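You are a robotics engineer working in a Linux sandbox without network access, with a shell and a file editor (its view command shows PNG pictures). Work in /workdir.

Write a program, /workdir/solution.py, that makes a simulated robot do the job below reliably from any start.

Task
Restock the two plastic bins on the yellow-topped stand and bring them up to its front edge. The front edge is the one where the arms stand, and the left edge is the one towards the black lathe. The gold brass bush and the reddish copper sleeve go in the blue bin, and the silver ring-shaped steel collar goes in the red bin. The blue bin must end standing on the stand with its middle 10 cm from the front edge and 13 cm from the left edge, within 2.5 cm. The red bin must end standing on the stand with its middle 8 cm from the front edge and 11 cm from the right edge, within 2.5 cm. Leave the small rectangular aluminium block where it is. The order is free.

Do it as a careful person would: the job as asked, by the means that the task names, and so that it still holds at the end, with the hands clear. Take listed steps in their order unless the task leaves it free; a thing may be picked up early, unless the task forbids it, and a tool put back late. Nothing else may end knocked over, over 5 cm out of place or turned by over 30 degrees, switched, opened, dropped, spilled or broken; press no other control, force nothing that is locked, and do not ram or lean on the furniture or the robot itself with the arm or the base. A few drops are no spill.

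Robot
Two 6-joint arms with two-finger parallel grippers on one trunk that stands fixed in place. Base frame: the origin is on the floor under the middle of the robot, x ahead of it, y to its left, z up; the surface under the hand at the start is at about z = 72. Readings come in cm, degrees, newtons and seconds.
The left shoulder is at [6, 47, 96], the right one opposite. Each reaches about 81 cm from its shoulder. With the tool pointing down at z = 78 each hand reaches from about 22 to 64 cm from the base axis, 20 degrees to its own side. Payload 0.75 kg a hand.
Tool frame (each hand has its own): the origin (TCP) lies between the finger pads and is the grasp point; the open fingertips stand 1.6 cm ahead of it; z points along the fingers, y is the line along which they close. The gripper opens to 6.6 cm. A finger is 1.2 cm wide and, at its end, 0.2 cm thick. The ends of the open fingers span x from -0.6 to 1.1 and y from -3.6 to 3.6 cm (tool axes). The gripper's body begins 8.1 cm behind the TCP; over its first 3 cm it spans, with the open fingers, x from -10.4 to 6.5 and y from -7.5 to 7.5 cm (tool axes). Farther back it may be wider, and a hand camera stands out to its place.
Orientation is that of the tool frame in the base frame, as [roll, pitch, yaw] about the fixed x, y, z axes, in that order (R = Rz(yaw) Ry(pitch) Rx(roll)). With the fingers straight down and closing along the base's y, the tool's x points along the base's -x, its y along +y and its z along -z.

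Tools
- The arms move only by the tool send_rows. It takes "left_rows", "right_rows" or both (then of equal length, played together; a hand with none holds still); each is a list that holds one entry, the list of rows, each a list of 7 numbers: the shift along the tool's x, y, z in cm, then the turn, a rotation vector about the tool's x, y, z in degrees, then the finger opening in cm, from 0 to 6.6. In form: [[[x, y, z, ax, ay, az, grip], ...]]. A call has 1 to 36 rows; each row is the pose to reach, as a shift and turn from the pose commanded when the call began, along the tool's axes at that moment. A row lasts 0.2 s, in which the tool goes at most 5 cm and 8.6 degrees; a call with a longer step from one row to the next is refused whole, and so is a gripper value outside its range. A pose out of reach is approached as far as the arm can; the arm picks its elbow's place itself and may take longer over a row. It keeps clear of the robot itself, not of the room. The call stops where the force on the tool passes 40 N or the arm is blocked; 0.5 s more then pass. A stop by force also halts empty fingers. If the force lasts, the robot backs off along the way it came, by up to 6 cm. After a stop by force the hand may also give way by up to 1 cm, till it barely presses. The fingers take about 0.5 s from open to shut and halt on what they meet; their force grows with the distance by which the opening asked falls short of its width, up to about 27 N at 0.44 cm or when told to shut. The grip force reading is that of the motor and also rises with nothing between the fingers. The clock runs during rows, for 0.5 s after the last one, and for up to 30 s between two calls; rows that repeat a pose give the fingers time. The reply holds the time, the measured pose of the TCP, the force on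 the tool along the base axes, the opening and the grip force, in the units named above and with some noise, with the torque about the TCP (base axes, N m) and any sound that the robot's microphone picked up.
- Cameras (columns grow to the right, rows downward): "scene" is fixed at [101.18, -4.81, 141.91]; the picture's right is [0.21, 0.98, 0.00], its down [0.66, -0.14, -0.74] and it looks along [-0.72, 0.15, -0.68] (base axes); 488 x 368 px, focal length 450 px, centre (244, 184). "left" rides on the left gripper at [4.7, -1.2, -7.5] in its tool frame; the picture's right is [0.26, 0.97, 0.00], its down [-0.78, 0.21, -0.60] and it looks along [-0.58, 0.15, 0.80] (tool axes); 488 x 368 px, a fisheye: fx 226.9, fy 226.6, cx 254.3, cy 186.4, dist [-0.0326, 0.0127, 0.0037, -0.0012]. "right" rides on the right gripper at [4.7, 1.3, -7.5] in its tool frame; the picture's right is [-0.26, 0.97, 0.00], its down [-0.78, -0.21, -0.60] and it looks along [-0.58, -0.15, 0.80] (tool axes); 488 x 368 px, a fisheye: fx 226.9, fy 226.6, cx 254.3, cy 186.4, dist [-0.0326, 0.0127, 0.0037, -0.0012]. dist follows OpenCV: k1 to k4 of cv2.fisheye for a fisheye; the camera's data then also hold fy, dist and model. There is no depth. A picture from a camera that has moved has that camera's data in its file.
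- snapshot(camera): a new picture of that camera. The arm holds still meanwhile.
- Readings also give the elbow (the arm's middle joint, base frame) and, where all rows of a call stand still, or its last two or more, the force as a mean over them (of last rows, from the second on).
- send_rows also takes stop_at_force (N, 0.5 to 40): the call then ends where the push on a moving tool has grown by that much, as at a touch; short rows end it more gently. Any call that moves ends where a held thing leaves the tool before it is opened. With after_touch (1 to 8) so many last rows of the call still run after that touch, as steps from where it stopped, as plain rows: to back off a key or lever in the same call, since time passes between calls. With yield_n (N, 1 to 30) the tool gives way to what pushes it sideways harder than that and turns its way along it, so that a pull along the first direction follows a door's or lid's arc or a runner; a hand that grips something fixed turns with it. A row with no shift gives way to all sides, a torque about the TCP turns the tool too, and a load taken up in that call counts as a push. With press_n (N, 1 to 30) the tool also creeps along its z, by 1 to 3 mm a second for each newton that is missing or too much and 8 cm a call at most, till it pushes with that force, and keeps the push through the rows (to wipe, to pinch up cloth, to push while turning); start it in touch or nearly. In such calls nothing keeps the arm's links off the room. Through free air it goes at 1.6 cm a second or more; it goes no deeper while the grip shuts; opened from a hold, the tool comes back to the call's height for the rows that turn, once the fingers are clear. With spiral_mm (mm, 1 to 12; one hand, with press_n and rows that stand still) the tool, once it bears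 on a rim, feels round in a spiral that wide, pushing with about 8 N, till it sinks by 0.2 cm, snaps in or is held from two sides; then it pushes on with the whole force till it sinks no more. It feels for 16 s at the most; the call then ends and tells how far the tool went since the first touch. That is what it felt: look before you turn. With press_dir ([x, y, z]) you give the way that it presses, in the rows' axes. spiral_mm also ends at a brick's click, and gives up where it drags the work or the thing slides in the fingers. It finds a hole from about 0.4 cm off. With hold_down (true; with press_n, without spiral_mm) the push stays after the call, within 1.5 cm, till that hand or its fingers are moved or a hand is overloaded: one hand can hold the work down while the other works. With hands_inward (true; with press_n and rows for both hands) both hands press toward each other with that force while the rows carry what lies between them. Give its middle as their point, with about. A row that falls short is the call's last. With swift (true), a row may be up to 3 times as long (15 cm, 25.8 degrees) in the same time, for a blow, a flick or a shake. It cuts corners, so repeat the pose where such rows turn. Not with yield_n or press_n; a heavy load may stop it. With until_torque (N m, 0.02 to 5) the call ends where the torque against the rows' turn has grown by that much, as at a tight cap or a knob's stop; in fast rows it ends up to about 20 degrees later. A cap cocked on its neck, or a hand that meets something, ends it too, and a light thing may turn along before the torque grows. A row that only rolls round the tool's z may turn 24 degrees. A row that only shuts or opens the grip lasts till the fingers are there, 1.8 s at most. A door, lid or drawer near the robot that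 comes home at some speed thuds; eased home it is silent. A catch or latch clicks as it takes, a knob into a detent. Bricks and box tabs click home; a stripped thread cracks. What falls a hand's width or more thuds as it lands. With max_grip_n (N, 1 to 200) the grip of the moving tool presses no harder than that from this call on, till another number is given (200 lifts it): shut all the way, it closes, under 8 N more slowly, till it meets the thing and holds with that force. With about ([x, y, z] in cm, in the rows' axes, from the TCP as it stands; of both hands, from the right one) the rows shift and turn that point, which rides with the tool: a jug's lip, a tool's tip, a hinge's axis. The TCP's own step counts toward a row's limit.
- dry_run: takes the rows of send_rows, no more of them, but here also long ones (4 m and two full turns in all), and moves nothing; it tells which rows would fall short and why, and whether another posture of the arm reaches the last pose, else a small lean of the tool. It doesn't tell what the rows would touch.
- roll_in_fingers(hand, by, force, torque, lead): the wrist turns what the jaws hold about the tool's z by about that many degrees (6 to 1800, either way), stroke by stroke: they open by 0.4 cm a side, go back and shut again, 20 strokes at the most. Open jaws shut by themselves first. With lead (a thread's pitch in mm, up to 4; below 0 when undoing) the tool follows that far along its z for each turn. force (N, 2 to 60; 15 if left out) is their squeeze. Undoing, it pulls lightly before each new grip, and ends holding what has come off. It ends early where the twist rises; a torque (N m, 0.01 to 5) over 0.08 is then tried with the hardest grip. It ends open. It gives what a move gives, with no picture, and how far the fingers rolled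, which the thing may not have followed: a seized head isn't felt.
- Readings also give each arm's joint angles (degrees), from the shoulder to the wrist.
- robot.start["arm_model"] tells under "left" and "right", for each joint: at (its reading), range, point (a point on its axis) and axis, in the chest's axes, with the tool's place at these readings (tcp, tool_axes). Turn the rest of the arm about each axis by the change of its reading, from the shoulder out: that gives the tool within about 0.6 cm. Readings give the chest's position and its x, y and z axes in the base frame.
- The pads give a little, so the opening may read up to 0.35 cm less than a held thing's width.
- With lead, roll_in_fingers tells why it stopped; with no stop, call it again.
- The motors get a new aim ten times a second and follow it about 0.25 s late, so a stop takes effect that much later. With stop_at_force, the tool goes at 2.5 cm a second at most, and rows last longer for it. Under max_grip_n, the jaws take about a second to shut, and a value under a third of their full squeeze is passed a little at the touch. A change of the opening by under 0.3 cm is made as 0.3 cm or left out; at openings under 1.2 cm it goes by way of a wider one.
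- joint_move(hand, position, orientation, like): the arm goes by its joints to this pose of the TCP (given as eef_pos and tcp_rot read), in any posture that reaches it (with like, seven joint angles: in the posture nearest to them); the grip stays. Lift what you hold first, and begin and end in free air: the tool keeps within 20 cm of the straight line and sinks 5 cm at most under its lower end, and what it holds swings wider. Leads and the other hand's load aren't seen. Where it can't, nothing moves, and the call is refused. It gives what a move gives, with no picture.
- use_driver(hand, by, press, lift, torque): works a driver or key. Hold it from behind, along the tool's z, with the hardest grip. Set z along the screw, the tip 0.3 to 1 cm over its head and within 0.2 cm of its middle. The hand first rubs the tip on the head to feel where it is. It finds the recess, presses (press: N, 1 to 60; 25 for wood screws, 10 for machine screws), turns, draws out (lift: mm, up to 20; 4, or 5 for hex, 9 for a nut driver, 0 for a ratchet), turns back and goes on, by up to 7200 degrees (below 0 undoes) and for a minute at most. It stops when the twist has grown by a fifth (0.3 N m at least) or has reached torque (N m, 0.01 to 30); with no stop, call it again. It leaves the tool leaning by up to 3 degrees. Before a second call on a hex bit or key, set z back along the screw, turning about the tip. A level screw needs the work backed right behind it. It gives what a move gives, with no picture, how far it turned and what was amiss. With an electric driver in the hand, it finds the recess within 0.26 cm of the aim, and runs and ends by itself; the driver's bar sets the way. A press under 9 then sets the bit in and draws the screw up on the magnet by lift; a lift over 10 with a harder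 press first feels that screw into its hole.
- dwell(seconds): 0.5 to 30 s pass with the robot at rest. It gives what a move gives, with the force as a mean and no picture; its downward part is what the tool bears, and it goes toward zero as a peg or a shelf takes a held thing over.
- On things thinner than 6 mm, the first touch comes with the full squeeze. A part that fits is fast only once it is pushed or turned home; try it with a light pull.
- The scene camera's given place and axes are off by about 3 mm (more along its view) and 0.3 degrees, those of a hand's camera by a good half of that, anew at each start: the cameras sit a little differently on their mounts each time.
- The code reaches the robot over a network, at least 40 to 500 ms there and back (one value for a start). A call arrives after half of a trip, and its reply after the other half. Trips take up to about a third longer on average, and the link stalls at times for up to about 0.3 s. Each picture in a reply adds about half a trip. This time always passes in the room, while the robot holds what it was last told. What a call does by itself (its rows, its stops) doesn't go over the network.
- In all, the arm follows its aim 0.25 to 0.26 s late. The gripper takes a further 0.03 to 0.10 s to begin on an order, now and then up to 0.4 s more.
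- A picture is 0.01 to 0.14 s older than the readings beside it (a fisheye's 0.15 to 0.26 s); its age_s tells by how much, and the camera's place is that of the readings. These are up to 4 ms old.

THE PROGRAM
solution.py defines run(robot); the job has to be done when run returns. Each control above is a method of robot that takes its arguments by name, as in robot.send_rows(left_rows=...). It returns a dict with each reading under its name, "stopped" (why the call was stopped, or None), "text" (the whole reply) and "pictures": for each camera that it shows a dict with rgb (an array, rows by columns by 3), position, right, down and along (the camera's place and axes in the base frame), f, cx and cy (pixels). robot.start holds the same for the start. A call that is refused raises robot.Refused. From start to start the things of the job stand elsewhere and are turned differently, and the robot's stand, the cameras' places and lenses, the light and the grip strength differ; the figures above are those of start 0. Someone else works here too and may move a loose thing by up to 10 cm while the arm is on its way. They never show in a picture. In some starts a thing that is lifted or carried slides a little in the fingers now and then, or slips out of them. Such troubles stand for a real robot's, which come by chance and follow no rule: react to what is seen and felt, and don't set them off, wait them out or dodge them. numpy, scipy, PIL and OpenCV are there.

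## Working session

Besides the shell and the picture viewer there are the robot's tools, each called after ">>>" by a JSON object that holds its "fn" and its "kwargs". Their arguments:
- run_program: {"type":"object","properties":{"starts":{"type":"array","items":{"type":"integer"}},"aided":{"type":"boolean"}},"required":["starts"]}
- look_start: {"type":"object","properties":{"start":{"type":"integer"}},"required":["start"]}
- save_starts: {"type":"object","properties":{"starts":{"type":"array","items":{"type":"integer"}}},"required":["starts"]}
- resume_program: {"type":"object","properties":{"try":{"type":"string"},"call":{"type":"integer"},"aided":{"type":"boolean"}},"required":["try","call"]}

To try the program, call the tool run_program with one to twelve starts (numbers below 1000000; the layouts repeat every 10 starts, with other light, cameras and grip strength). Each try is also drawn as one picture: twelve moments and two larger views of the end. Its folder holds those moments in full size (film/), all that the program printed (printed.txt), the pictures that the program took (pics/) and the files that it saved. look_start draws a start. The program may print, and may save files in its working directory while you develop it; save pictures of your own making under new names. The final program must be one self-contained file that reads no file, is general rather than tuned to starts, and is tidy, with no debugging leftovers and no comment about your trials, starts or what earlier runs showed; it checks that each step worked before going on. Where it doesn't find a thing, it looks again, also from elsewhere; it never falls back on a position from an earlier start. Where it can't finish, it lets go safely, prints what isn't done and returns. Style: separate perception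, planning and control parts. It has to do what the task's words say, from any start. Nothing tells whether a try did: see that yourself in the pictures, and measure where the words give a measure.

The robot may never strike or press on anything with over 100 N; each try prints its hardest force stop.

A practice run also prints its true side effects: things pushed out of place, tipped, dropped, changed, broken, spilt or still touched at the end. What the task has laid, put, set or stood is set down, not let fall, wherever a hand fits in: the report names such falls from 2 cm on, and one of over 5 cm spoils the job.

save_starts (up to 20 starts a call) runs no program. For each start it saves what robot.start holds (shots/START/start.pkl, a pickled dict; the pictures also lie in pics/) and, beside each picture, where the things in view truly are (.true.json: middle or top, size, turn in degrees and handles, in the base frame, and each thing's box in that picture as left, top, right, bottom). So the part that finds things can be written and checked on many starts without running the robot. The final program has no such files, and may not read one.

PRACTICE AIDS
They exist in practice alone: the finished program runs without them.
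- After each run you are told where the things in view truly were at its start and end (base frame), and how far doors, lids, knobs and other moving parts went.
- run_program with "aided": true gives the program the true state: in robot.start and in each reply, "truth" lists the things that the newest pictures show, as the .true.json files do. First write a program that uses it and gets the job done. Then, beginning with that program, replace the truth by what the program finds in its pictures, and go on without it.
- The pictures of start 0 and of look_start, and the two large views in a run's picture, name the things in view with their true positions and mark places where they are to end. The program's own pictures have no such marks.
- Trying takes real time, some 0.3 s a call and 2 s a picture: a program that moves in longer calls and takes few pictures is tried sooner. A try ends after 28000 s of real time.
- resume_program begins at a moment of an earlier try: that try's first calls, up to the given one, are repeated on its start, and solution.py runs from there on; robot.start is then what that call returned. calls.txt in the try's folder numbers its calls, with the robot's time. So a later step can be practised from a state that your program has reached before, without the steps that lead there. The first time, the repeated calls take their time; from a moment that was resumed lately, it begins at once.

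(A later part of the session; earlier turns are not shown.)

```bash
cd /workdir; cat src/e_job.py src/d_control.py
```

```text
# =============================================================================
# The job
# =============================================================================

MAX_ROUNDS = 40
MAX_SETBACKS = 10                           # in a row
MOVED, TURNED = 1.8, 12 * DEG               # a thing found this far off calls for a new plan


class Job:
    def __init__(self, robot):
        self.robot = robot
        readings = dict(robot.start)
        self.arms = {hand: Arm(robot, hand, readings) for hand in SIDES}
        self.eyes = Eyes(robot, self.arms)
        self.world = World()
        self.working_hand = "left"

    def take_turn(self, hand):
        """Clears the other arm away and returns this hand's arm."""
        idle = other_hand(hand)
        self.arms[idle].travel(parking_pose(idle))
        self.working_hand = hand
        return self.arms[hand]

    def reach_over(self, grasp):
        arm = self.take_turn(grasp.hand)
        arm.get_in_step()
        arm.open(grasp.opening)
        arm.travel(grasp.pose)
        return arm

    def park(self):
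        for hand in (self.working_hand, other_hand(self.working_hand)):
            with suppress(Setback):
                self.arms[hand].unload()
                self.arms[hand].travel(parking_pose(hand))

    # ---- Looking ------------------------------------------------------------

    def look(self, *cameras):
        """New views; the bins' places and the hands' biases are brought up to date from them."""
        views = self.eyes.look(*cameras)
        if self.world.stand is None:
            self.world.stand = find_stand(list(views.values()))
        if self.world.stand is None:
            raise Setback("the stand isn't in sight")
        if "scene" in views:
            for box in find_bins(list(views.values()), self.world).values():
                self.world.put_bin(box)
        else:
            align(list(views.values()), {"stand": self.world.stand, **self.world.bins}, [])
        self.eyes.true_hands(views)
        return views

    def note(self, things):
        self.world.block = things.pop("block", self.world.block)
        self.world.parts.update(things)

    def survey(self, first_place):
        """Finds everything anew, from further places as long as something is missing."""
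        world = self.world
        world.forget_parts(None)
        for attempt in range(len(SURVEY_PLACES)):
            for hand in (self.working_hand, other_hand(self.working_hand)):
                self.arms[hand].travel(survey_pose(hand, world.stand, first_place + attempt))
            self.note(find_small_things(self.look("scene", *SIDES).values(), world))
            if not world.missing():
                return
        self.inspect_bins(first_place)

    def inspect_bins(self, attempt):
        """Looks down into each bin to see what is in it."""
        world = self.world
        for colour in list(world.bins):
            hand, pose = inspection_pose(world.bins[colour], attempt)
            self.take_turn(hand).travel(pose)
            things = find_small_things([self.look("scene", hand)[hand]], world, world.parts_in(colour))
            world.forget_parts(colour)
            self.note({name: thing for name, thing in things.items() if world.bin_at(thing.foot) == colour})

    # ---- Parts --------------------------------------------------------------

    def close_in_on_part(self, arm, name, grasp):
        """Comes down by stages, with a look at each, till the part is between the fingers."""
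        world = self.world
        for height in (9.0, 4.0, 0.0, 0.0, 0.0):
            arm.move(grasp.pose.shifted((height + 3) * UP), grasp.pose.shifted(height * UP))
            view = self.look(arm.hand, *["scene"] * (height > 5))[arm.hand]
            part = find_again(view, world, world.parts[name], MOVED if height else 1.2)
            if part is None:
                del world.parts[name]
                raise Setback(f"the {name} isn't where it was seen")
            world.parts[name] = part
            miss = arm.tool.to_local(grasp_pose(part, grasp.pose.yaw, grasp.pose.lean).point)
            if height == 0 and np.all(np.abs(miss) < (0.35, 0.7, 0.5)):
                return grasp
            grasp = plan_grasp(world, name, arm.hand, under_way=grasp.pose)
            if grasp is None:
                raise Setback(f"the {arm.hand} hand doesn't get at the {name}")
            if abs(grasp.opening - arm.opening) > 0.3:
                arm.open(grasp.opening)
        raise Setback(f"the {arm.hand} hand doesn't line up with the {name}")

    def carry_part(self, arm, step, grasp):
        """Lifts the held part, takes it to its place with a fresh look there, and lowers it."""
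        world, name, hand = self.world, step.name, arm.hand
        arm.move(arm.pose.at_height(CARRY_HEIGHT))
        for looks in range(4):
            arm.check_hold()
            target = (plan_rest(world, name, grasp, other_hand(hand)) if step.relay
                      else plan_berth(world, name, grasp, least_room=0.0))
            target = target or plan_rest(world, name, grasp, hand) or grasp.pose
            over = target.at_height(CARRY_HEIGHT)
            if looks and np.linalg.norm(over.point - arm.pose.point) < 2 * MOVED:
                break
            arm.move(*plan_carry(world, name, hand, arm.pose, over), speed=STEADY)
            self.look("scene", hand)
        arm.move(over)
        arm.set_down(target)
        arm.check_hold()

    def move_part(self, step):
        world, name = self.world, step.name
        arm = self.reach_over(step.grasp)
        grasp = self.close_in_on_part(arm, name, step.grasp)
        part = world.parts[name]
        arm.grip(*(grip_width(part, grasp.pose.yaw + turn) for turn in span(45 * DEG, 15 * DEG)))
        try:
            self.carry_part(arm, step, grasp)
        except Setback:
            del world.parts[name]
            raise
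        foot = arm.tool.to_world([PAD_MIDDLE, 0, 1])
        world.parts[name] = replace(part, foot=np.append(foot[:2], resting_height(world, foot)))
        arm.let_go()

    # ---- Bins ---------------------------------------------------------------

    def check_bins(self, arm):
        """Looks whether the bins stand about where they are thought to."""
        expected = list(self.world.bins.values())
        self.look("scene", arm.hand)
        for box in expected:
            change = box.frame.change_to(self.world.bins[box.name].frame)
            if np.linalg.norm(change[:3]) > MOVED or np.linalg.norm(change[3:]) > TURNED:
                raise Setback(f"the {box.name} bin isn't where it was expected")

    def close_in_on_wall(self, arm, colour, pose):
        """Comes down by stages, with a look at each, till the bin's wall is between the fingers."""
        planned, target = self.world.bins[colour], pose
        for height in (RIM_DEPTH + TIP + 2.0, 0.0, 0.0):
            arm.move(target.shifted((height + 3) * UP), target.shifted(height * UP))
            self.check_bins(arm)
            target = carried_along(pose, planned, self.world.bins[colour])
            if height == 0 and np.all(np.abs(arm.tool.to_local(target.point)) < (1.0, 0.8, 0.8)):
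                return
            if height > 0:
                arm.move(target.shifted(height * UP))
        raise Setback(f"the {arm.hand} hand doesn't line up with the {colour} bin")

    def carry_bin(self, arm, step, path):
        """Lifts the held bin, takes it along the path, sets it down and looks where it stands."""
        box = self.world.bins[step.colour]
        hold = replace(arm.pose, point=arm.tool.origin).at_height(step.grasp.pose.point[2])
        poses = [carried_along(hold, box, replace(box, foot=foot, yaw=step.yaw)) for foot in path]
        arm.lift(hold.shifted(step.lift * UP))
        arm.move(*[pose.shifted(step.lift * UP) for pose in poses], speed=STEADY)
        arm.check_hold()
        arm.set_down(poses[-1])
        self.world.put_bin(replace(box, foot=path[-1], yaw=step.yaw))
        self.check_bins(arm)

    def move_bin(self, step):
        arm = self.reach_over(step.grasp)
        self.close_in_on_wall(arm, step.colour, step.grasp.pose)
        arm.grip(WALL)
        self.check_bins(arm)
        for path in (step.path, step.path[-1:], step.path[-1:]):
            self.carry_bin(arm, step, path)
            if np.linalg.norm(self.world.bins[step.colour].foot - path[-1]) < NEAR_ENOUGH / 2:
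                break
        arm.let_go()

    # ---- The whole ----------------------------------------------------------

    def left_to_do(self):
        world = self.world
        parts = [f"the {name} isn't in the {HOMES[name]} bin" for name in HOMES if not world.is_stocked(name)]
        bins = [f"the {colour} bin isn't at its place" for colour in BIN_SIZES
                if colour not in world.bins or world.miss(colour) > 1.5 * NEAR_ENOUGH]
        return ", ".join(parts + bins)

    def do_round(self, first_place):
        """Looks and does the next step; returns whether the job was seen to be done."""
        self.arms[self.working_hand].unload()
        self.survey(first_place)
        if len(self.world.bins) < len(BIN_SIZES):
            raise Setback("a bin isn't in sight")
        step = plan_step(self.world)
        if step is None:
            self.inspect_bins(first_place)
            if self.left_to_do():
                raise Setback(self.left_to_do())
            return True
        try:
            if isinstance(step, PartMove):
                self.move_part(step)
            else:
                self.move_bin(step)
        except Setback:
            self.world.failed.append(step.grasp)
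            raise
        return False

    def work(self):
        setbacks = 0
        for _ in range(MAX_ROUNDS):
            try:
                if setbacks == MAX_SETBACKS or self.do_round(max(setbacks - 1, 0)):
                    return
                setbacks = 0
            except Setback as setback:
                print(f"Looking again: {setback}")
                setbacks += 1

    def run(self):
        try:
            self.park()
            self.work()
        finally:
            self.park()
            left = self.left_to_do()
            print(f"Not done: {left}." if left else "Both bins are stocked and stand at the front edge.")


def run(robot):
    Job(robot).run()


# =============================================================================
# Control
# =============================================================================

TRAVEL_HEIGHT = TOP + 15.0                  # the empty hand clears everything here
CARRY_HEIGHT = TOP + 12.8                   # a held part clears the bins' rims here
BRISK, STEADY, GENTLE = 4.0, 2.2, 1.2       # cm per row
ROW_SHIFT, ROW_TURN, ROWS_PER_CALL = 4.9, 8.4 * DEG, 36
FULL_STRETCH = 58.8                         # from shoulder to wrist
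SHUT = 0.12                                 # fingers closer than this hold nothing
BORNE = 11.0                                # N; more upward force than friction alone reads
OFF_COURSE = 3.0                            # a move that ends farther off has met something


class Setback(Exception):
    """A step didn't go as planned."""


def poses_between(start, end, speed):
    turn = np.hypot(end.yaw - start.yaw, end.lean - start.lean)
    count = int(max(np.linalg.norm(end.point - start.point) / speed, turn / (7.5 * DEG))) + 1
    steps = np.linspace([*start.point, start.yaw, start.lean], [*end.point, end.yaw, end.lean], count + 1)
    return [Pose(step[:3], *step[3:]) for step in steps[1:]]


def frames_between(start, end):
    change = start.change_to(end)
    count = int(max(np.linalg.norm(change[:3]) / ROW_SHIFT, np.linalg.norm(change[3:]) / ROW_TURN)) + 1
    return [start.nudged(change * k / count) for k in range(1, count + 1)]


def swung(frame, pivot, turn):
    """A frame turned by a rotation vector about a pivot."""
    rotation = Rotation.from_rotvec(turn)
    return Frame(pivot + rotation.apply(frame.origin - pivot), rotation.as_matrix() @ frame.axes)


def wrist_of(frame):
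    return frame.to_world([0, 0, -HAND_LENGTH])


class Friction:
    """Leads an arm's aim by as much as its sticky joints will trail it."""

    def __init__(self, hand):
        self.shoulder = SHOULDERS[hand]
        self.backward = np.full(3, 0.5)     # per joint: 0 after its angle has grown, 1 after it has shrunk

    def joint_angles(self, frame):
        """The arm's heading, the upper arm's angle from upright, and the elbow's bend."""
        x, y, z = wrist_of(frame) - self.shoulder
        cosine = (x * x + y * y + z * z - UPPER_ARM ** 2 - FOREARM ** 2) / (2 * UPPER_ARM * FOREARM)
        bend = np.arccos(np.clip(cosine, -1, 1))
        return np.array([np.arctan2(y, x), np.arctan2(np.hypot(x, y), z) - bend / 2, bend])

    def lead(self, before, aim):
        """The command that brings the tool from the frame before to the frame aim."""
        angles = self.joint_angles(aim)
        self.backward = np.clip(self.backward - (angles - self.joint_angles(before)) / (0.4 * DEG), 0, 1)
        radius = np.linalg.norm((aim.origin - self.shoulder)[:2])
        swing, lift, bend = ([-0.15, 0.25, 0.0] + self.backward * [0.3, 0.043 * radius, 1.0]) * DEG
        hinge = heading(angles[0] + np.pi / 2)
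        elbow = self.shoulder + UPPER_ARM * (np.sin(angles[1]) * heading(angles[0]) + np.cos(angles[1]) * UP)
        aim = swung(aim, wrist_of(aim), hinge * (0.47 * bend - 0.15 * DEG))
        aim = swung(aim, elbow, -hinge * bend)
        return swung(aim, self.shoulder, -hinge * lift - UP * swing)


class Arm:
    """One arm with its gripper. Poses given to it are true ones: it makes up for the readings' bias."""

    def __init__(self, robot, hand, readings):
        self.robot, self.hand, self.readings = robot, hand, readings
        self.friction = Friction(hand)
        self.bias = np.zeros(6)             # from the tool as read to the tool as seen
        self.opening = FULL_OPENING
        self.taken_at = None                # the pose at which the fingers took what they hold
        self._start_from_readings()

    @property
    def as_read(self):
        turn = Rotation.from_euler("xyz", self.readings[f"{self.hand}_tcp_rot"], degrees=True)
        return Frame(np.array(self.readings[f"{self.hand}_eef_pos"], float), turn.as_matrix())

    @property
    def tool(self):
        return self.as_read.nudged(self.bias)

    @property
    def width(self):
        return self.readings[f"{self.hand}_gripper_width"]

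    @property
    def is_holding(self):
        return self.taken_at is not None and self.width > SHUT

    def pieces(self):
        """The gripper and the links as convex sets of points."""
        tool, elbow = self.tool, self.readings[f"{self.hand}_elbow"]
        joints = [tool.to_world([0, 0, -14]), wrist_of(tool), elbow, SHOULDERS[self.hand]]
        ball = 4.8 * unit(block_of_points(*[(-1, 0, 1)] * 3))
        links = [centre + ball for a, b in zip(joints, joints[1:]) for centre in np.linspace(a, b, 8)]
        return [tool.to_world(piece) for piece in gripper_pieces(self.width)] + links

    def _start_from_readings(self):
        """The robot's commanded pose is unknown at the start and after a stop; the readings stand in."""
        self.command = self.aim = self.as_read
        self.in_step = False
        across, along = self.tool.axes[:, 1], self.tool.axes[:, 2]
        arm_heading = self.friction.joint_angles(self.as_read)[0]
        yaw = arm_heading + wrap(np.arctan2(-across[0], across[1]) - arm_heading)
        self.pose = Pose(self.tool.origin, yaw, np.arcsin(along @ heading(yaw)))

    def get_in_step(self):
        """A joint move on the spot makes the commanded pose known; a stop of either arm resets that pose."""
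        orientation = Rotation.from_matrix(self.command.axes).as_euler("xyz", degrees=True)
        with suppress(self.robot.Refused):
            self.readings.update(self.robot.joint_move(
                hand=self.hand, position=self.command.origin.tolist(), orientation=orientation.tolist(),
                like=self.readings[f"{self.hand}_joint angles"]))
            self.in_step = True

    def _aim_for(self, pose):
        """What the readings should be at a pose; at full stretch the hand leans outward."""
        aim = pose.frame.nudged(-self.bias)
        outward = wrist_of(aim) - SHOULDERS[self.hand]
        lean = max(np.linalg.norm(outward) - FULL_STRETCH, 0) / HAND_LENGTH
        return swung(aim, aim.origin, lean * unit(np.cross(aim.axes[:, 2], outward)))

    def _send(self, commands):
        for first in range(0, len(commands), ROWS_PER_CALL):
            batch = commands[first:first + ROWS_PER_CALL]
            steps = [Frame().change_to(self.command.inverse() @ frame) for frame in batch]
            rows = np.array([[*step[:3], *step[3:] / DEG, self.opening] for step in steps])
            try:
                self.readings.update(self.robot.send_rows(**{f"{self.hand}_rows": [rows.tolist()]}))
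            except self.robot.Refused as refusal:
                raise Setback(f"a move of the {self.hand} arm was refused: {refusal}") from refusal
            self.command = batch[-1]
            if self.readings["stopped"]:
                self._start_from_readings()
                raise Setback(f"the {self.hand} arm was stopped: {self.readings['stopped']}")

    def _follow(self, path):
        commands = [self.command]
        for pose in path:
            before, self.aim = self.aim, self._aim_for(pose)
            commands += frames_between(commands[-1], self.friction.lead(before, self.aim))
        self._send(commands[1:] + commands[-1:])
        self.pose = path[-1]
        if self.in_step and np.linalg.norm(self.as_read.origin - self.aim.origin) > OFF_COURSE:
            self._start_from_readings()
            raise Setback(f"the {self.hand} arm didn't get where it was sent")

    def _stopped_by_friction(self):
        """A stretched arm's friction reads as a large force, also high over everything it could touch."""
        return ("force" in (self.readings.get("stopped") or "") and spare_reach(self.hand, self.pose) < 2.5
                and self.pose.point[2] > CARRY_HEIGHT - 1.5)

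    def move(self, *waypoints, speed=GENTLE, retries=2):
        """Goes through the waypoints in straight lines and comes to rest."""
        legs = zip((self.pose, *waypoints), waypoints)
        path = [pose for start, end in legs for pose in poses_between(start, end, speed)]
        try:
            self._follow(path)
        except Setback:
            if not (retries and self._stopped_by_friction()):
                raise
            self.get_in_step()
            reached = np.argmin([np.linalg.norm(pose.point - self.pose.point) for pose in path])
            self.move(*path[reached:], speed=speed, retries=retries - 1)

    def rise(self):
        if self.pose.point[2] < TRAVEL_HEIGHT:
            self.move(self.pose.at_height(TRAVEL_HEIGHT), speed=STEADY)
        if not self.in_step:
            self.get_in_step()

    def travel(self, pose):
        """Goes to a pose, or to the place over it that is clear of everything."""
        self.rise()
        pose = pose.at_height(max(pose.point[2], TRAVEL_HEIGHT))
        if np.abs(self.pose.frame.change_to(pose.frame)).max() > 0.01:
            self.move(pose, speed=BRISK)

    def open(self, opening):
        self.opening, self.taken_at = min(opening, FULL_OPENING), None
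        self._send([self.command] * 2)

    def grip(self, *widths):
        """Shuts the fingers on a thing that has one of these widths, or one in between."""
        self.open(0.0)
        if not max(min(widths) - 0.6, SHUT) < self.width < max(widths) + 0.6:
            raise Setback(f"the {self.hand} fingers got no proper hold")
        self.taken_at = self.pose

    def check_hold(self):
        if not self.is_holding:
            raise Setback(f"the {self.hand} hand has lost its load")

    def lift(self, pose):
        """Goes up to a pose and a little outward, so that the frictions of shoulder and elbow don't add up."""
        self.move(pose.shifted(0.25 * unit((pose.point - SHOULDERS[self.hand]) * [1, 1, 0])))
        self.check_hold()

    def set_down(self, pose):
        """Lowers the load to a pose, at last by small steps, and only till something is felt to bear it."""
        for height in (1.5, 1.0, 0.5, 0.0):
            if pose.point[2] + height < self.pose.point[2] - 0.1:
                self.move(pose.shifted(height * UP))
                if self.readings[f"{self.hand}_contact_force"][2] > BORNE:
                    return

    def let_go(self):
        if self.opening == 0:
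            self.open(max(release_opening(self.width), WALL_OPENING))
        self.rise()

    def unload(self):
        """Empties the hand: a part that it still holds goes back to where it was, a bin straight down."""
        if self.is_holding:
            if self.width > 3 * WALL:
                self.travel(self.taken_at)
            with suppress(Setback):
                self.set_down(self.pose.at_height(self.taken_at.point[2]))
        self.let_go()


class Eyes:
    """Takes pictures and learns from them where the hands truly are."""

    def __init__(self, robot, arms):
        self.robot, self.arms = robot, arms
        pictures = robot.start["pictures"]
        self.casts = {camera: colour_cast(picture) for camera, picture in pictures.items()}
        self.mounts = {hand: arm.as_read.inverse() @ camera_frame(pictures[hand]) for hand, arm in arms.items()}

    def look(self, *cameras):
        pieces = [piece for arm in self.arms.values() for piece in arm.pieces()]
        views = {}
        for camera in cameras:
            picture = self.robot.snapshot(camera=camera)["pictures"][camera]
            arm = self.arms.get(camera)
            frame = arm.tool @ self.mounts[camera] if arm else camera_frame(picture)
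            views[camera] = View(picture, frame, self.casts[camera], pieces)
        return views

    def true_hands(self, views):
        """Takes over the camera poses of views that have been aligned."""
        for hand in views.keys() & self.arms.keys():
            arm = self.arms[hand]
            arm.bias = arm.as_read.change_to(views[hand].frame @ self.mounts[hand].inverse())
```

```bash
cd /workdir/dev; export OMP_NUM_THREADS=1 OPENBLAS_NUM_THREADS=1; cat an.py | head -60; python an.py '013_start5544' | head -120
```

```text
import sys,glob; sys.path.insert(0,'/workdir/dev')
from t1 import *
from dataclasses import replace
NM={'aluminium block':'block','yellow stand top':'stand'}
class Run:
    def __init__(s,d):
        s.d=d; s.L=pickle.load(open(f'/workdir/runs/{d}/log.pkl','rb')); s.T=[]; T={}; s.R=[]; R={}; s.N=[]; n=0
        for e in s.L:
            r=e[1] if e[0]=='start' else e[4] if e[0]=='call' else {}
            if e[0]=='call': n=e[2]
            T={**T,**{NM.get(k,k):{**v,'n':n} for k,v in tt(r).items()}}; s.T.append(T); R={**R,**r}; s.R.append(R); s.N.append(n)
        s.stand=next((s.un(e[3]) for e in s.L if e[0]=='fn' and e[1]=='find_stand' and e[3]),None)
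    def view(s,n,frame=None):
        _,p,f,cast,pcs=s.L[n]; v=S.View({**p,'rgb':cv2.imdecode(p['rgb'],-1)},s.un(f),cast,[q.astype(float) for q in pcs])
        if frame: v.frame=s.un(frame)
        return v
    def un(s,o):
        if isinstance(o,dict):
            if '__view' in o: return s.view(o['__view'],o['frame'])
            if '__c' in o:
                c=getattr(S,o['__c']); return c(**{k:s.un(v) for k,v in o.items() if k in c.__dataclass_fields__})
            return {k:s.un(v) for k,v in o.items()}
        if isinstance(o,(list,tuple)): return type(o)(s.un(v) for v in o)
        return o
    def rel(s,p):
        q=s.stand.frame.to_local(p); return np.r_[q[:2]+s.T[-1]['stand']['top'][:2],p[2]]
    def mine(s,p):
        q=s.stand.frame.to_world(np.r_[np.array(p[:2])-s.T[-1]['stand']['top'][:2],0]); return np.r_[q[:2],p[2]]
    def err(s,i,t):
        return np.linalg.norm(s.rel(t.foot)[:2]-s.T[i][t.name]['centre'][:2]) if t.name in s.T[i] else -1
    def story(s,moves=False):
        o=[]
        for i,e in enumerate(s.L):
            if e[0]=='fn':
                r=s.un(e[3])
                if e[1].startswith('plan') and r: o.append(f'| #{i} '+(r.name[:2]+('>' if r.relay else '') if isinstance(r,S.PartMove) else r.colour.upper()+f'x{len(r.path)}'+'^'*(r.lift>3))+f':{r.grasp.hand[0].upper()}~{r.grasp.pose.lean/S.DEG:.0f} c{r.grasp.cost:.1f}')
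                if e[1]=='find_small_things': o.append(f'{"S" if len(e[2][0])>1 else "I"}{len(r)}'+''.join(f'[#{i} {n[:2]}{s.err(i,t):.1f}'+'L'*getattr(t,'lying',0)+']' for n,t in r.items() if s.err(i,t)>0.8 or getattr(t,'lying',0)))
                if e[1]=='find_again': o.append('a'+('None' if r is None else f'#{i}:{s.err(i,r):.1f}'*bool(s.err(i,r)>0.7 or r.lying)+'L'*r.lying))
                if e[1]=='find_bins': m=max(s.err(i,t) for t in r.values()) if len(r)==2 else 99; o+=[f'#{i}b{m:.1f}']*bool(m>0.7)
            if e[0] in('setback','refused'): o.append(f'!!#{i} {e[-1][4:50]}')
            if e[0]=='call' and e[4].get('stopped'): o.append(f'STOP c{e[2]}')
            if e[0]=='call' and any(w in e[4]['text'] for w in('thud','sound','heard')): o.append(f'SOUND c{e[2]}')
        print(s.d,*o)
def crop(v,t,n=110,cm=4.0,draw=True):
    c=v.project(t.frame.origin); s=n/2/(cm*v.scale(t.foot)); M=np.array([[s,0,n/2-s*(c[0]-.5)],[0,s,n/2-s*(c[1]-.5)]])
    im=cv2.warpAffine((255*(np.clip(v.rgb[...,::-1],0,255)/255)**.7).astype(np.uint8),M,(n,n),flags=cv2.INTER_CUBIC)
    m=cv2.warpAffine(v.open,M,(n,n))<.5; im[m]=im[m]*[1,.75,1]
    if draw:
        for uv in (v.project(t.outline(v.frame.origin,.5)[0])-c)*s+n/2: cv2.circle(im,tuple(np.clip(uv,-9,999).round().astype(int)),0,(0,255,0),-1)
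    return im
def label(im,t): cv2.putText(im,t,(1,9),0,.33,(255,255,255),1,cv2.LINE_AA); return im
def sheet(ims,cols,f):
    ims=list(ims); ims+=[ims[0]*0]*(-len(ims)%cols); cv2.imwrite('/workdir/v/'+f,np.vstack([np.hstack(ims[k:k+cols]) for k in range(0,len(ims),cols)]))
if __name__=='__main__':
    for a in sys.argv[1:]:
        for d in sorted(glob.glob(f'/workdir/runs/{a}')): Run(d.split('/')[-1]).story()
013_start5544 S4 | #21 st:L~24 c1.5 a aNone !!#43 steel collar isn't where it was seen S4 | #59 BLUEx1:R~22 c13.0 S4 | #123 co:R~24 c1.5 a a a S4 | #188 REDx4:L~0 c10.0 S4 | #252 st:R~0 c0.1 a a a S4 | #317 br>:L~0 c0.0 a a a S4 | #382 br>:L~0 c0.4 a a a S4 | #447 br>:L~0 c0.4 a a a S4 | #512 br>:L~8 c0.7 #525b1.7 a a a S4 | #577 REDx1:L~0 c10.0 !!#623 red bin isn't where it was expected S4 | #642 REDx1:L~0 c10.0 S4 | #706 br:R~32 c2.4 a a a STOP c317 !!#736 right arm was stopped: stopped in row 10 (righ S4 | #755 br:R~24 c1.7 a a a S4 | #820 REDx2:L~12 c12.0 S4 | #896 BLUEx3:R~22 c14.0 S4 | #960 BLUEx1:L~0 c10.0 S4 | #1024 REDx1:R~0 c10.0 S4 I3 I2
```

```bash
cd /workdir; cat src/c_planning.py
```

```text
# =============================================================================
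# Planning
# =============================================================================

STRETCH = 58.2                              # farthest planned distance from shoulder to wrist
YAW_RANGE = 120 * DEG                       # of a hand, either way from its middle heading
TIP_HEIGHT = 0.35                           # of the fingertips over the surface when gripping a part
RIM_DEPTH = 1.9                             # of the grasp point under a bin's rim
WALL_OPENING = 3.0
OVERHANG = 3.6                              # how far a bin may pass the stand's edge on its way
NEAR_ENOUGH = 1.2                           # of a bin to its goal
CELL = np.array([1.0, 1.5])                 # grid on which the bins' moves are planned
EASY_GRASP, BLOCKED = 3.2, 1e4              # costs
MOVE_COST = 10                              # of each move of a bin
CAREFUL = ((1.7, False), (1.2, False))      # a moving bin's margin, and whether it may pass over the block
BOLD = ((1.5, True), (0.6, True))
WORKSPACE_MIDDLE = (43.0, 0.0)
SURVEY_PLACES = (                           # from the stand's middle: ahead, aside, up, degrees turned inward
    (-4, 17, 37, 105), (-10, 17, 35, 55), (9, 22, 38, 100), (0, 32, 30, 110))


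@dataclass(frozen=True, eq=False)
class Pose:
    """A downward tool pose: the fingers close across the heading yaw and lean towards it."""
    point: np.ndarray
    yaw: float
    lean: float = 0.0

    @property
    def frame(self):
        c, s = np.cos(self.lean), np.sin(self.lean)
        return Frame(self.point, about_z(self.yaw) @ [[-c, 0, s], [0, 1, 0], [-s, 0, -c]])

    def shifted(self, shift):
        return replace(self, point=self.point + shift)

    def at_height(self, z):
        return replace(self, point=np.append(self.point[:2], z))


@dataclass(frozen=True)
class Grasp:
    hand: str
    pose: Pose
    opening: float
    cost: float


@dataclass(frozen=True)
class PartMove:
    """Put a part in its bin or, as a relay, where the other hand can take it."""
    name: str
    grasp: Grasp
    relay: bool = False


@dataclass(frozen=True)
class BinMove:
    """Take a bin by a wall, square it to yaw and carry its foot along path, lift above the stand."""
    colour: str
    grasp: Grasp
    path: np.ndarray
    yaw: float
    lift: float
    moves_left: int


def other_hand(hand):
    return "left" if hand == "right" else "right"


def middle_heading(hand):
    return -SIDES[hand] * 45 * DEG


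def hand_yaws(hand, yaw, period):
    """The headings within the wrist's range that equal yaw up to multiples of period."""
    turns = wrap(yaw - middle_heading(hand), period) + span(2 * np.pi, period)
    return middle_heading(hand) + turns[np.abs(turns) <= YAW_RANGE]


def wrist_twist(hand, pose):
    dx, dy, _ = pose.point - SHOULDERS[hand]
    return abs(wrap(pose.yaw - np.arctan2(dy, dx)))


def spare_reach(hand, pose, shifts=0.0):
    wrist = pose.frame.to_world([0, 0, -HAND_LENGTH]) + shifts
    return STRETCH - np.linalg.norm(wrist - SHOULDERS[hand], axis=-1)


def gripper_points(pose, opening, shifts=np.zeros(3)):
    points = np.unique(np.vstack(gripper_pieces(opening)), axis=0)
    return pose.frame.to_world(points[points[:, 2] > -9]) + shifts[..., None, :]


def clearance(points, things, inside=None):
    """Least distance of a set of points from things; in the bin named inside, from its walls."""
    least = np.full(points.shape[:-2], 10.0)
    for thing in things:
        gap = -thing.gap(points) - WALL if thing.name == inside else thing.gap(points)
        above = points[..., 2] - thing.top + (0.6 if thing.name in BIN_SIZES else 0.0)
        least = np.minimum(least, np.maximum(gap, above).min(axis=-1))
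    return least


def obstacles(world, *but):
    things = [PLATFORM, world.block, *world.bins.values(), *world.parts.values()]
    return [thing for thing in things if thing is not None and thing.name not in but]


def shortfall(value, wanted):
    return np.maximum(wanted - value, 0)


def disfavour(world, hand, pose):
    """How often grasps like this one have failed; the first time is put down to chance."""
    alike = [grasp.hand == hand and np.linalg.norm(pose.point - grasp.pose.point) < 3
             and np.hypot(pose.yaw - grasp.pose.yaw, 3 * (pose.lean - grasp.pose.lean)) < 28 * DEG
             for grasp in world.failed]
    return max(sum(alike) - 1, 0)


def nearest_cell(cells, point):
    return np.unravel_index(np.linalg.norm(cells - point, axis=-1).argmin(), cells.shape[:2])


def cheapest_route(toll, allowed, cell, start, end):
    """A few straight legs between two cells of a grid of tolls per cm, as a list of cells."""
    nodes = np.argwhere(allowed)
    legs = nodes[None] - nodes[:, None]
    ground = np.dstack([toll, ~allowed]).astype(np.float32)
    costs = np.zeros(legs.shape[:2])
    shares = np.linspace(0, 1, 30)
    for share in shares:
        met = sample(ground, (nodes[:, None] + share * legs)[..., ::-1] + 0.5)
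        costs += met[..., 0] + BLOCKED * (met[..., 1] > 0.3)
    costs = costs / len(shares) * np.linalg.norm(legs * cell, axis=-1) + 3.0
    first, last = (np.flatnonzero((nodes == node).all(axis=1))[0] for node in (start, end))
    _, towards_end = dijkstra(costs, indices=last, return_predecessors=True)
    route = [first]
    while route[-1] != last:
        route.append(towards_end[route[-1]])
    return [tuple(node) for node in nodes[route]]


# ---- Where the hands look from ----------------------------------------------

def within_reach(hand, pose):
    towards_shoulder = unit(SHOULDERS[hand] - pose.frame.to_world([0, 0, -HAND_LENGTH]))
    return pose.shifted(towards_shoulder * shortfall(spare_reach(hand, pose), 2.0))


def parking_pose(hand):
    return Pose(np.array([28.0, 40.0 * SIDES[hand], 110.0]), middle_heading(hand))


def survey_pose(hand, stand, attempt):
    """A place high over the stand; each attempt looks from another one."""
    ahead, aside, height, turn = SURVEY_PLACES[attempt % len(SURVEY_PLACES)]
    x, y = WORKSPACE_MIDDLE if stand is None else stand.foot[:2]
    side = SIDES[hand]
    return within_reach(hand, Pose(np.array([x + ahead, y + side * aside, TOP + height]), -side * turn * DEG))


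def inspection_pose(box, attempt):
    """A hand and a place from which its camera sees the whole floor of a bin."""
    hand = min(SIDES, key=lambda name: np.linalg.norm(box.foot - SHOULDERS[name]))
    yaw = middle_heading(hand) + (0, 50, -50)[attempt % 3] * DEG
    return hand, within_reach(hand, Pose(box.foot + 21 * UP, yaw))


# ---- Parts ------------------------------------------------------------------

def grasp_pose(part, yaw, lean):
    """The pose that has the part's middle on the fingers' centre line, the tips just off the surface."""
    turned = Pose(np.zeros(3), yaw, lean).frame
    tip_height = TIP_HEIGHT + 0.5 * abs(np.sin(lean))
    middle = part.frame.origin
    back = (middle[2] - part.foot[2] - tip_height) / np.cos(lean)
    return Pose(middle - turned.to_world([PAD_MIDDLE, 0, TIP - back]), yaw, lean)


def grip_width(part, yaw):
    skew = part.lying * (yaw - part.yaw)
    return 2 * part.radius * abs(np.cos(skew)) + part.length * abs(np.sin(skew))


def part_grasps(world, name, hand, max_cost=BLOCKED, but=(), under_way=None):
    """A hand's best grasp of a part for each heading, roomy and upright ones first.

    With a pose under way, those like it come first and the limits are looser.
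    """
    part = world.parts[name]
    things, inside = obstacles(world, name, *but), world.bin_at(part.foot)
    yaws = hand_yaws(hand, part.yaw if part.lying else world.stand.yaw, 15 * DEG)
    least_spare, least_room = (-1.0, -0.3) if under_way else (0.0, 0.1)
    best = {}
    for yaw, lean in product(yaws, span(32 * DEG, 8 * DEG)):
        pose, width = grasp_pose(part, yaw, lean), grip_width(part, yaw)
        spare = spare_reach(hand, pose)
        for slack in (2.6, 1.8, 1.0) if spare > least_spare else ():
            room = min(clearance(gripper_points(pose, width + slack), things, inside), 0.7 * slack)
            cost = (abs(lean) / (16 * DEG) + 0.2 * wrist_twist(hand, pose) + 2 * shortfall(room, 1.8) ** 2
                    + 0.15 * shortfall(spare, 2.0) + shortfall(spare, 0.0) + disfavour(world, hand, pose)
                    + part.lying * (np.sin(yaw - part.yaw) ** 2 + 2 * np.sin(2 * (yaw - part.yaw)) ** 2))
            if under_way:
                cost += abs(yaw - under_way.yaw) + 3 * abs(lean - under_way.lean)
            if room > least_room and cost < (best[yaw].cost if yaw in best else max_cost):
                best[yaw] = Grasp(hand, pose, min(width + slack, FULL_OPENING), cost)
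    return sorted(best.values(), key=lambda grasp: grasp.cost)


def plan_grasp(world, name, hand, max_cost=BLOCKED, under_way=None):
    return next(iter(part_grasps(world, name, hand, max_cost, under_way=under_way)), None)


def release_opening(width):
    return width + 0.9


def berths(world, name, hand):
    """For each heading and lean: the pose in the middle of a part's bin, shifts from there, and their room."""
    box = world.bins[HOMES[name]]
    part = Part(name, box.foot + WALL * UP)
    contents = [other for other in world.parts.values() if other.name != name and box.gap(other.foot) < 0]
    shifts = grid(*(span(half - 3, 1.0) for half in box.half[:2])).reshape(-1, 3) @ box.frame.axes.T
    for yaw, lean in product(hand_yaws(hand, box.yaw, 22.5 * DEG), (0, 10 * DEG, 18 * DEG)):
        pose = grasp_pose(part, yaw, lean)
        points = gripper_points(pose, release_opening(2 * part.radius), shifts)
        room = clearance(points, [PLATFORM, box, *contents], inside=box.name)
        for other in contents:
            room = np.minimum(room, other.gap(part.foot + shifts) - part.radius - 0.5)
        yield pose, shifts, room


def plan_berth(world, name, grasp, least_room):
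    """Where the grasp sets the part down in its bin, or None if the hand doesn't reach in."""
    best_cost, best = BLOCKED, None
    for pose, shifts, room in berths(world, name, grasp.hand):
        spare = spare_reach(grasp.hand, pose, shifts)
        costs = (shortfall(room, 2.2) ** 2 + 0.2 * shortfall(spare, 2.0) + 0.2 * wrist_twist(grasp.hand, pose)
                 + 2 * abs(pose.lean - grasp.pose.lean)
                 + BLOCKED * ((room < least_room) | (spare < least_room - 1.0)))
        if costs.min() < best_cost:
            best_cost, best = costs.min(), pose.shifted(shifts[costs.argmin()])
    return best


def plan_rest(world, name, grasp, taker):
    """Where the grasp sets the part down on the stand, as it stood, so that the hand taker gets at it."""
    part, half = world.parts[name], world.stand.half
    spots = world.stand.frame.to_world(grid(span(half[0] - 4, 1), span(half[1] - 4, 1), half[2])).reshape(-1, 3)
    things = obstacles(world, name)
    gaps = np.min([thing.gap(spots) for thing in things], axis=0)
    costs = (shortfall(gaps, 7.0) ** 2 + shortfall(-world.stand.gap(spots), 9.0)
             + shortfall(PLATFORM.gap(spots), 11.0) + 0.02 * np.linalg.norm(spots - part.foot, axis=1)
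             + 3 * shortfall(spare_reach(taker, Pose(2 * UP, 0.0), spots), 2.0))
    best_cost, best = BLOCKED, None
    for yaw in hand_yaws(grasp.hand, 0.0, 30 * DEG):
        pose, shifts = grasp_pose(part, yaw, grasp.pose.lean), spots - part.foot
        room = clearance(gripper_points(pose, grasp.opening, shifts), things)
        unfit = (room < 1.2) | (gaps < 3.5) | (spare_reach(grasp.hand, pose, shifts) < 0)
        total = costs + wrist_twist(grasp.hand, pose) + BLOCKED * unfit
        if total.min() < best_cost:
            best_cost, best = total.min(), pose.shifted(shifts[total.argmin()])
    return best


def plan_carry(world, name, hand, start, end):
    """Waypoints for a carried part that keep it over the stand and off the wrong bin and the block."""
    half, step = world.stand.half, 2.5
    cells = world.stand.frame.to_world(grid(span(half[0], step), span(half[1], step), half[2]))
    toll = 1 + 0.2 * shortfall(-world.stand.gap(cells), 8.0)
    toll += 5 * shortfall(spare_reach(hand, Pose(UP * (start.point[2] - TOP), 0.0), cells), 0.0)
    for thing in obstacles(world, HOMES[name], "platform", *PART_SIZES):
        toll += shortfall(thing.gap(cells), 4.0)
    ends = (nearest_cell(cells, pose.point) for pose in (start, end))
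    route = cheapest_route(toll, np.ones(toll.shape, bool), step, *ends)
    points = [start.point, *(np.append(cells[cell][:2], end.point[2]) for cell in route[1:-1]), end.point]
    covered = np.cumsum(np.linalg.norm(np.diff(points, axis=0), axis=1) + 1e-6)
    return [Pose(point, start.yaw + share * (end.yaw - start.yaw), start.lean + share * (end.lean - start.lean))
            for point, share in zip(points[1:], covered / covered[-1])]


# ---- Bins -------------------------------------------------------------------

def wall_grasps(world, box):
    """The ways in which a hand can pinch one of a bin's walls."""
    for hand, quarter in product(SIDES, range(4)):
        out, along = (heading(box.yaw + turns * np.pi / 2) for turns in (quarter, quarter + 1))
        depth, width = box.half[quarter % 2], box.half[1 - quarter % 2]
        middle = box.foot + out * (depth - WALL / 2) + UP * (box.size[2] - RIM_DEPTH)
        inward = along * np.sign(along @ (SHOULDERS[hand] - middle))
        for yaw in hand_yaws(hand, box.yaw + (quarter + 1) * np.pi / 2, np.pi):
            for lean, offset, cost in ((0, 0, 0), (12, 0, 1), (22, 0, 3), (22, width - 4.5, 7)):
                pose = Pose(middle + inward * offset, yaw, lean * DEG)
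                cost += MOVE_COST * (1 + 2 * disfavour(world, hand, pose)) + (depth > width)
                yield Grasp(hand, pose, WALL_OPENING, cost)


def carried_along(pose, before, after):
    """A pose fixed to a box, after the box has moved."""
    point = (after.frame @ before.frame.inverse()).to_world(pose.point)
    return Pose(point, pose.yaw + wrap(after.yaw - before.yaw), pose.lean)


class Places:
    """The grid of places on the stand that one bin, set square, can be brought to."""

    def __init__(self, world, colour, margin, over_block):
        stand, box = world.stand, world.bins[colour]
        self.box = box
        self.square = replace(box, yaw=box.yaw - wrap(box.yaw - stand.yaw, np.pi / 2))
        self.half, self.half_now = (np.abs(about_z(b.yaw - stand.yaw)[:2, :2]) @ box.half[:2]
                                    for b in (self.square, box))
        here = stand.frame.to_local(box.foot)[:2]
        limits = np.maximum(stand.half[:2] - self.half + OVERHANG, np.abs(here) + 0.01)
        lines = [start + span(60, step) for start, step in zip(here, CELL)]
        self.lines = [line[np.abs(line) <= limit] for line, limit in zip(lines, limits)]
        self.feet = stand.frame.to_world(grid(*self.lines, stand.half[2]))
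        self.shifts = self.feet - box.foot
        self.travel = np.linalg.norm(self.shifts, axis=-1)
        self.start = nearest_cell(self.feet, box.foot)
        arrived = world.miss(colour) <= NEAR_ENOUGH
        self.goal = self.start if arrived else nearest_cell(self.feet, world.goal(colour))
        self.fixed = [PLATFORM] + [part for part in world.parts.values() if not world.bin_at(part.foot)]
        self.passable = np.all([self._keeps(thing, 2 * margin if isinstance(thing, Part) else margin)
                                for thing in self.fixed], axis=0)
        self.restful = self.passable.copy()
        if world.block is not None:
            self.fixed.append(world.block)
            self.restful &= self._keeps(world.block, margin)
        if not over_block:
            self.passable = self.restful

    def gaps(self, thing):
        """The bin's distance from a thing, at each place."""
        axes = self.square.frame.axes
        offsets = np.abs((thing.foot - self.feet) @ axes)[..., :2]
        if isinstance(thing, Box):
            extent = (np.abs(axes.T @ thing.frame.axes) @ thing.half)[:2]
        else:
            extent = np.hypot(thing.radius, thing.lying * thing.length / 2)
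        return (offsets - extent - self.square.half[:2]).max(axis=-1)

    def _keeps(self, thing, margin):
        """Where the bin keeps the margin from a thing, or at first at least gets no closer to it."""
        gaps = self.gaps(thing)
        return (gaps >= margin) | ((gaps >= gaps[self.start] - 0.1) & (self.travel < 12))

    def workable(self, grasp):
        """The places at which a grasp of the squared bin is in reach and clear of the fixed things."""
        cells = self.passable & (spare_reach(grasp.hand, grasp.pose, self.shifts) > 0)
        points = gripper_points(grasp.pose, grasp.opening, self.shifts[cells])
        cells[cells] = clearance(points, self.fixed) > 0.8
        return cells


class Shunter:
    """Plans how the two bins get past each other. Its arrays are indexed [blue x, blue y, red x, red y]."""

    def __init__(self, world, margin, over_block):
        self.world, self.over_block = world, over_block
        self.places = {colour: Places(world, colour, margin, over_block) for colour in BIN_SIZES}
        blue, red = self.places["blue"], self.places["red"]
        self.start = blue.start + red.start
        gaps = self._gaps("blue", np.zeros(2), blue.half)
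        near_start = self.spread("blue", blue.travel) + self.spread("red", red.travel) < 12
        self.apart = (gaps >= margin) | ((gaps >= gaps[self.start] - 0.1) & near_start)
        self.restful = self.apart & self.spread("blue", blue.restful) & self.spread("red", red.restful)
        self.options = [option for colour, places in self.places.items()
                        for grasp in wall_grasps(world, places.square)
                        if (option := self._option(colour, grasp))]

    @staticmethod
    def spread(colour, cells):
        return cells[:, :, None, None] if colour == "blue" else cells[None, None]

    def _other(self, colour):
        return self.places["red" if colour == "blue" else "blue"]

    def _now(self, colour, states):
        """The cells of one bin in an array of states, with the other bin where it stands."""
        return states[:, :, self.start[2], self.start[3]] if colour == "blue" else states[self.start[:2]]

    def _gaps(self, colour, offset, half):
        """In each state, the other bin's distance from a rectangle that rides with this one."""
        own, other = self.places[colour], self._other(colour)
        extent = np.where(other.travel[..., None] < 0.1, other.half_now, other.half)
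        dx, dy = (np.abs(own.lines[k][:, None] + offset[k] - other.lines[k]) - half[k] for k in (0, 1))
        gaps = np.maximum(dx[:, None, :, None] - extent[..., 0], dy[None, :, None, :] - extent[..., 1])
        return gaps if colour == "blue" else gaps.transpose(2, 3, 0, 1)

    def _option(self, colour, grasp):
        """The states in which a grasp works, and which of them one move by it joins."""
        cells = self.places[colour].workable(grasp)
        if not cells.any():
            return None
        offset = ((grasp.pose.point - self.places[colour].box.foot) @ self.world.stand.frame.axes)[:2]
        fingers = np.abs(about_z(grasp.pose.yaw - self.world.stand.yaw)[:2, :2]) @ (3.2, 4.0)
        free = self.apart & self.spread(colour, cells) & (self._gaps(colour, offset, fingers) > 0)
        neighbours = np.zeros((3, 3, 3, 3), bool)
        own_axes = np.s_[:, :, 1, 1] if colour == "blue" else np.s_[1, 1]
        neighbours[own_axes] = ndimage.generate_binary_structure(2, 1)
        states = np.flatnonzero(free).astype(np.int32)
        return colour, grasp, states, ndimage.label(free, neighbours)[0].ravel()[states]

    def _if_set_down(self, colour, costs):
        """The costs after setting a bin down, allowing for a miss of one cell."""
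        return ndimage.maximum_filter(costs, self.spread(colour, np.ones((3, 3))).shape, mode="nearest")

    def at_goal(self, colour):
        cells = np.zeros(self.places[colour].travel.shape, bool)
        cells[self.places[colour].goal] = True
        return self.spread(colour, ndimage.maximum_filter(cells, 3))

    def _costs_to_reach(self, wanted):
        """For each state, the cost of the moves that lead to a wanted one."""
        costs = np.where(wanted & self.restful, 0, BLOCKED).astype(np.int16)
        for _ in range(8):
            before = costs.copy()
            landed = {colour: self._if_set_down(colour, before).ravel() for colour in self.places}
            for colour, grasp, states, groups in self.options:
                cheapest = np.full(groups.max(initial=0) + 1, BLOCKED, np.int16)
                np.minimum.at(cheapest, groups, landed[colour][states])
                costs.ravel()[states] = np.minimum(costs.ravel()[states], cheapest[groups] + grasp.cost)
            costs[~self.restful] = BLOCKED
            if costs[self.start] == before[self.start] < BLOCKED or np.array_equal(costs, before):
                break
        return costs

    def first_move(self, wanted):
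        """The first of the cheapest moves to a wanted state, or None."""
        costs = self._costs_to_reach(wanted)
        landed = {colour: self._now(colour, self._if_set_down(colour, costs)) for colour in self.places}
        best_total, best = BLOCKED, None
        for colour, grasp, states, groups in self.options:
            labels = np.zeros(costs.shape, np.int32)
            labels.ravel()[states] = groups
            region = self._now(colour, labels) == (labels[self.start] or -1)
            totals = np.where(region & (self.places[colour].travel > 0.1), landed[colour] + grasp.cost, BLOCKED)
            if totals.min() < best_total:
                best_total, best = totals.min(), (colour, grasp, region, totals == totals.min())
        return best and self._move(*best, moves_left=int(best_total - best[1].cost) // MOVE_COST)

    def _move(self, colour, grasp, region, ends, moves_left):
        """The move through a region of places to the best of some ends, by a roomy way."""
        places, goal = self.places[colour], self.world.goal(colour)
        room = np.min([places.gaps(thing) for thing in (*places.fixed, self._other(colour).box)], axis=0)
        overhang = (np.abs(grid(*places.lines))[..., :2] + places.half - self.world.stand.half[:2]).max(axis=-1)
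        toll = 1 + 0.5 * shortfall(np.maximum(room, 0), 4.0) ** 2 + 0.3 * np.maximum(overhang, 0)
        detour = places.travel + np.linalg.norm(places.feet - goal, axis=-1) + 2 * toll
        detour -= 2 * np.minimum(ndimage.distance_transform_edt(np.pad(ends, 1))[1:-1, 1:-1], 3)
        handiest = np.unravel_index(np.where(ends, detour, np.inf).argmin(), ends.shape)
        end = places.goal if ends[places.goal] else handiest
        route = cheapest_route(toll, region, CELL, places.start, end)
        last = goal if end == nearest_cell(places.feet, goal) else places.feet[end]
        path = np.array([*(places.feet[cell] for cell in route[1:-1]), last])
        grasp = replace(grasp, pose=carried_along(grasp.pose, places.square, places.box))
        return BinMove(colour, grasp, path, places.square.yaw, 4.7 if self.over_block else 1.5, moves_left)


def stocking_states(shunter, name, hand, max_cost):
    """The states of the bins in which a hand can both take a part and reach into its bin."""
    world, home = shunter.world, shunter.places[HOMES[name]]
    takes, puts = np.zeros(shunter.apart.shape, bool), np.zeros(home.travel.shape, bool)
    if world.bin_at(world.parts[name].foot):
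        return takes
    for grasp in part_grasps(world, name, hand, max_cost - 0.7, but=BIN_SIZES):
        blue, red = (clearance(gripper_points(grasp.pose, grasp.opening, -places.shifts), [places.square])
                     for places in shunter.places.values())
        takes |= shunter.spread("blue", blue > 1.3) & shunter.spread("red", red > 1.3)
    takes[shunter.start] = False
    for pose, shifts, room in berths(world, name, hand) if takes.any() else ():
        puts |= (spare_reach(hand, pose, home.shifts[:, :, None] + shifts[room > 1.3]) > 0.2).any(axis=-1)
    return takes & shunter.spread(HOMES[name], puts)


# ---- The next step ----------------------------------------------------------

def open_grasps(world, max_cost):
    """(name, grasp) for the parts that are still to be stocked, the easiest first."""
    pairs = [(name, grasp) for name, hand in product(world.loose_parts(), SIDES)
             if (grasp := plan_grasp(world, name, hand, max_cost))]
    return sorted(pairs, key=lambda pair: pair[1].cost)


def plan_relay(world, grasps, max_cost):
    """Of these grasps, one that passes a part on to the hand that doesn't reach it; or None."""
    for name, grasp in grasps:
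        taker = other_hand(grasp.hand)
        if (plan_grasp(world, name, taker, max_cost) is None and plan_rest(world, name, grasp, taker)
                and plan_berth(world, name, replace(grasp, hand=taker), 1.0)):
            return PartMove(name, grasp, relay=True)
    return None


def plan_stocking(world, max_cost, least_room, manners):
    """The next step towards having the parts in their bins, within these limits; or None."""
    grasps = open_grasps(world, max_cost)
    for name, grasp in grasps:
        if plan_berth(world, name, grasp, least_room):
            return PartMove(name, grasp)
    relay = plan_relay(world, grasps, max_cost)
    for manner in manners if world.loose_parts() else ():
        shunter = Shunter(world, *manner)
        states = [stocking_states(shunter, *pair, max_cost) for pair in product(world.loose_parts(), SIDES)]
        move = shunter.first_move(np.any(states, axis=0))
        if move:
            return relay if relay and move.moves_left > 0 else move
    return relay


def plan_clearing(world):
    """A move of a part out of a tight spot into the open, or None."""
    for name, grasp in open_grasps(world, BLOCKED):
        rest = plan_rest(world, name, grasp, other_hand(grasp.hand))
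        if rest and np.linalg.norm(rest.point - grasp.pose.point) > 4:
            return PartMove(name, grasp, relay=True)
    return None


def plan_delivery(world):
    """The next step towards having the bins at their goals, or None."""
    if all(world.miss(colour) <= NEAR_ENOUGH for colour in world.bins):
        return None
    for manner in CAREFUL + BOLD:
        shunter = Shunter(world, *manner)
        move = shunter.first_move(shunter.at_goal("blue") & shunter.at_goal("red"))
        if move:
            return move
    return None


def plan_step(world):
    """The next move: stocking comes before delivery, and roomy ways before tight ones."""
    return (plan_stocking(world, EASY_GRASP, 1.0, CAREFUL) or plan_stocking(world, BLOCKED, 0.5, CAREFUL)
            or plan_clearing(world) or plan_stocking(world, BLOCKED, 0.5, BOLD) or plan_delivery(world))
```

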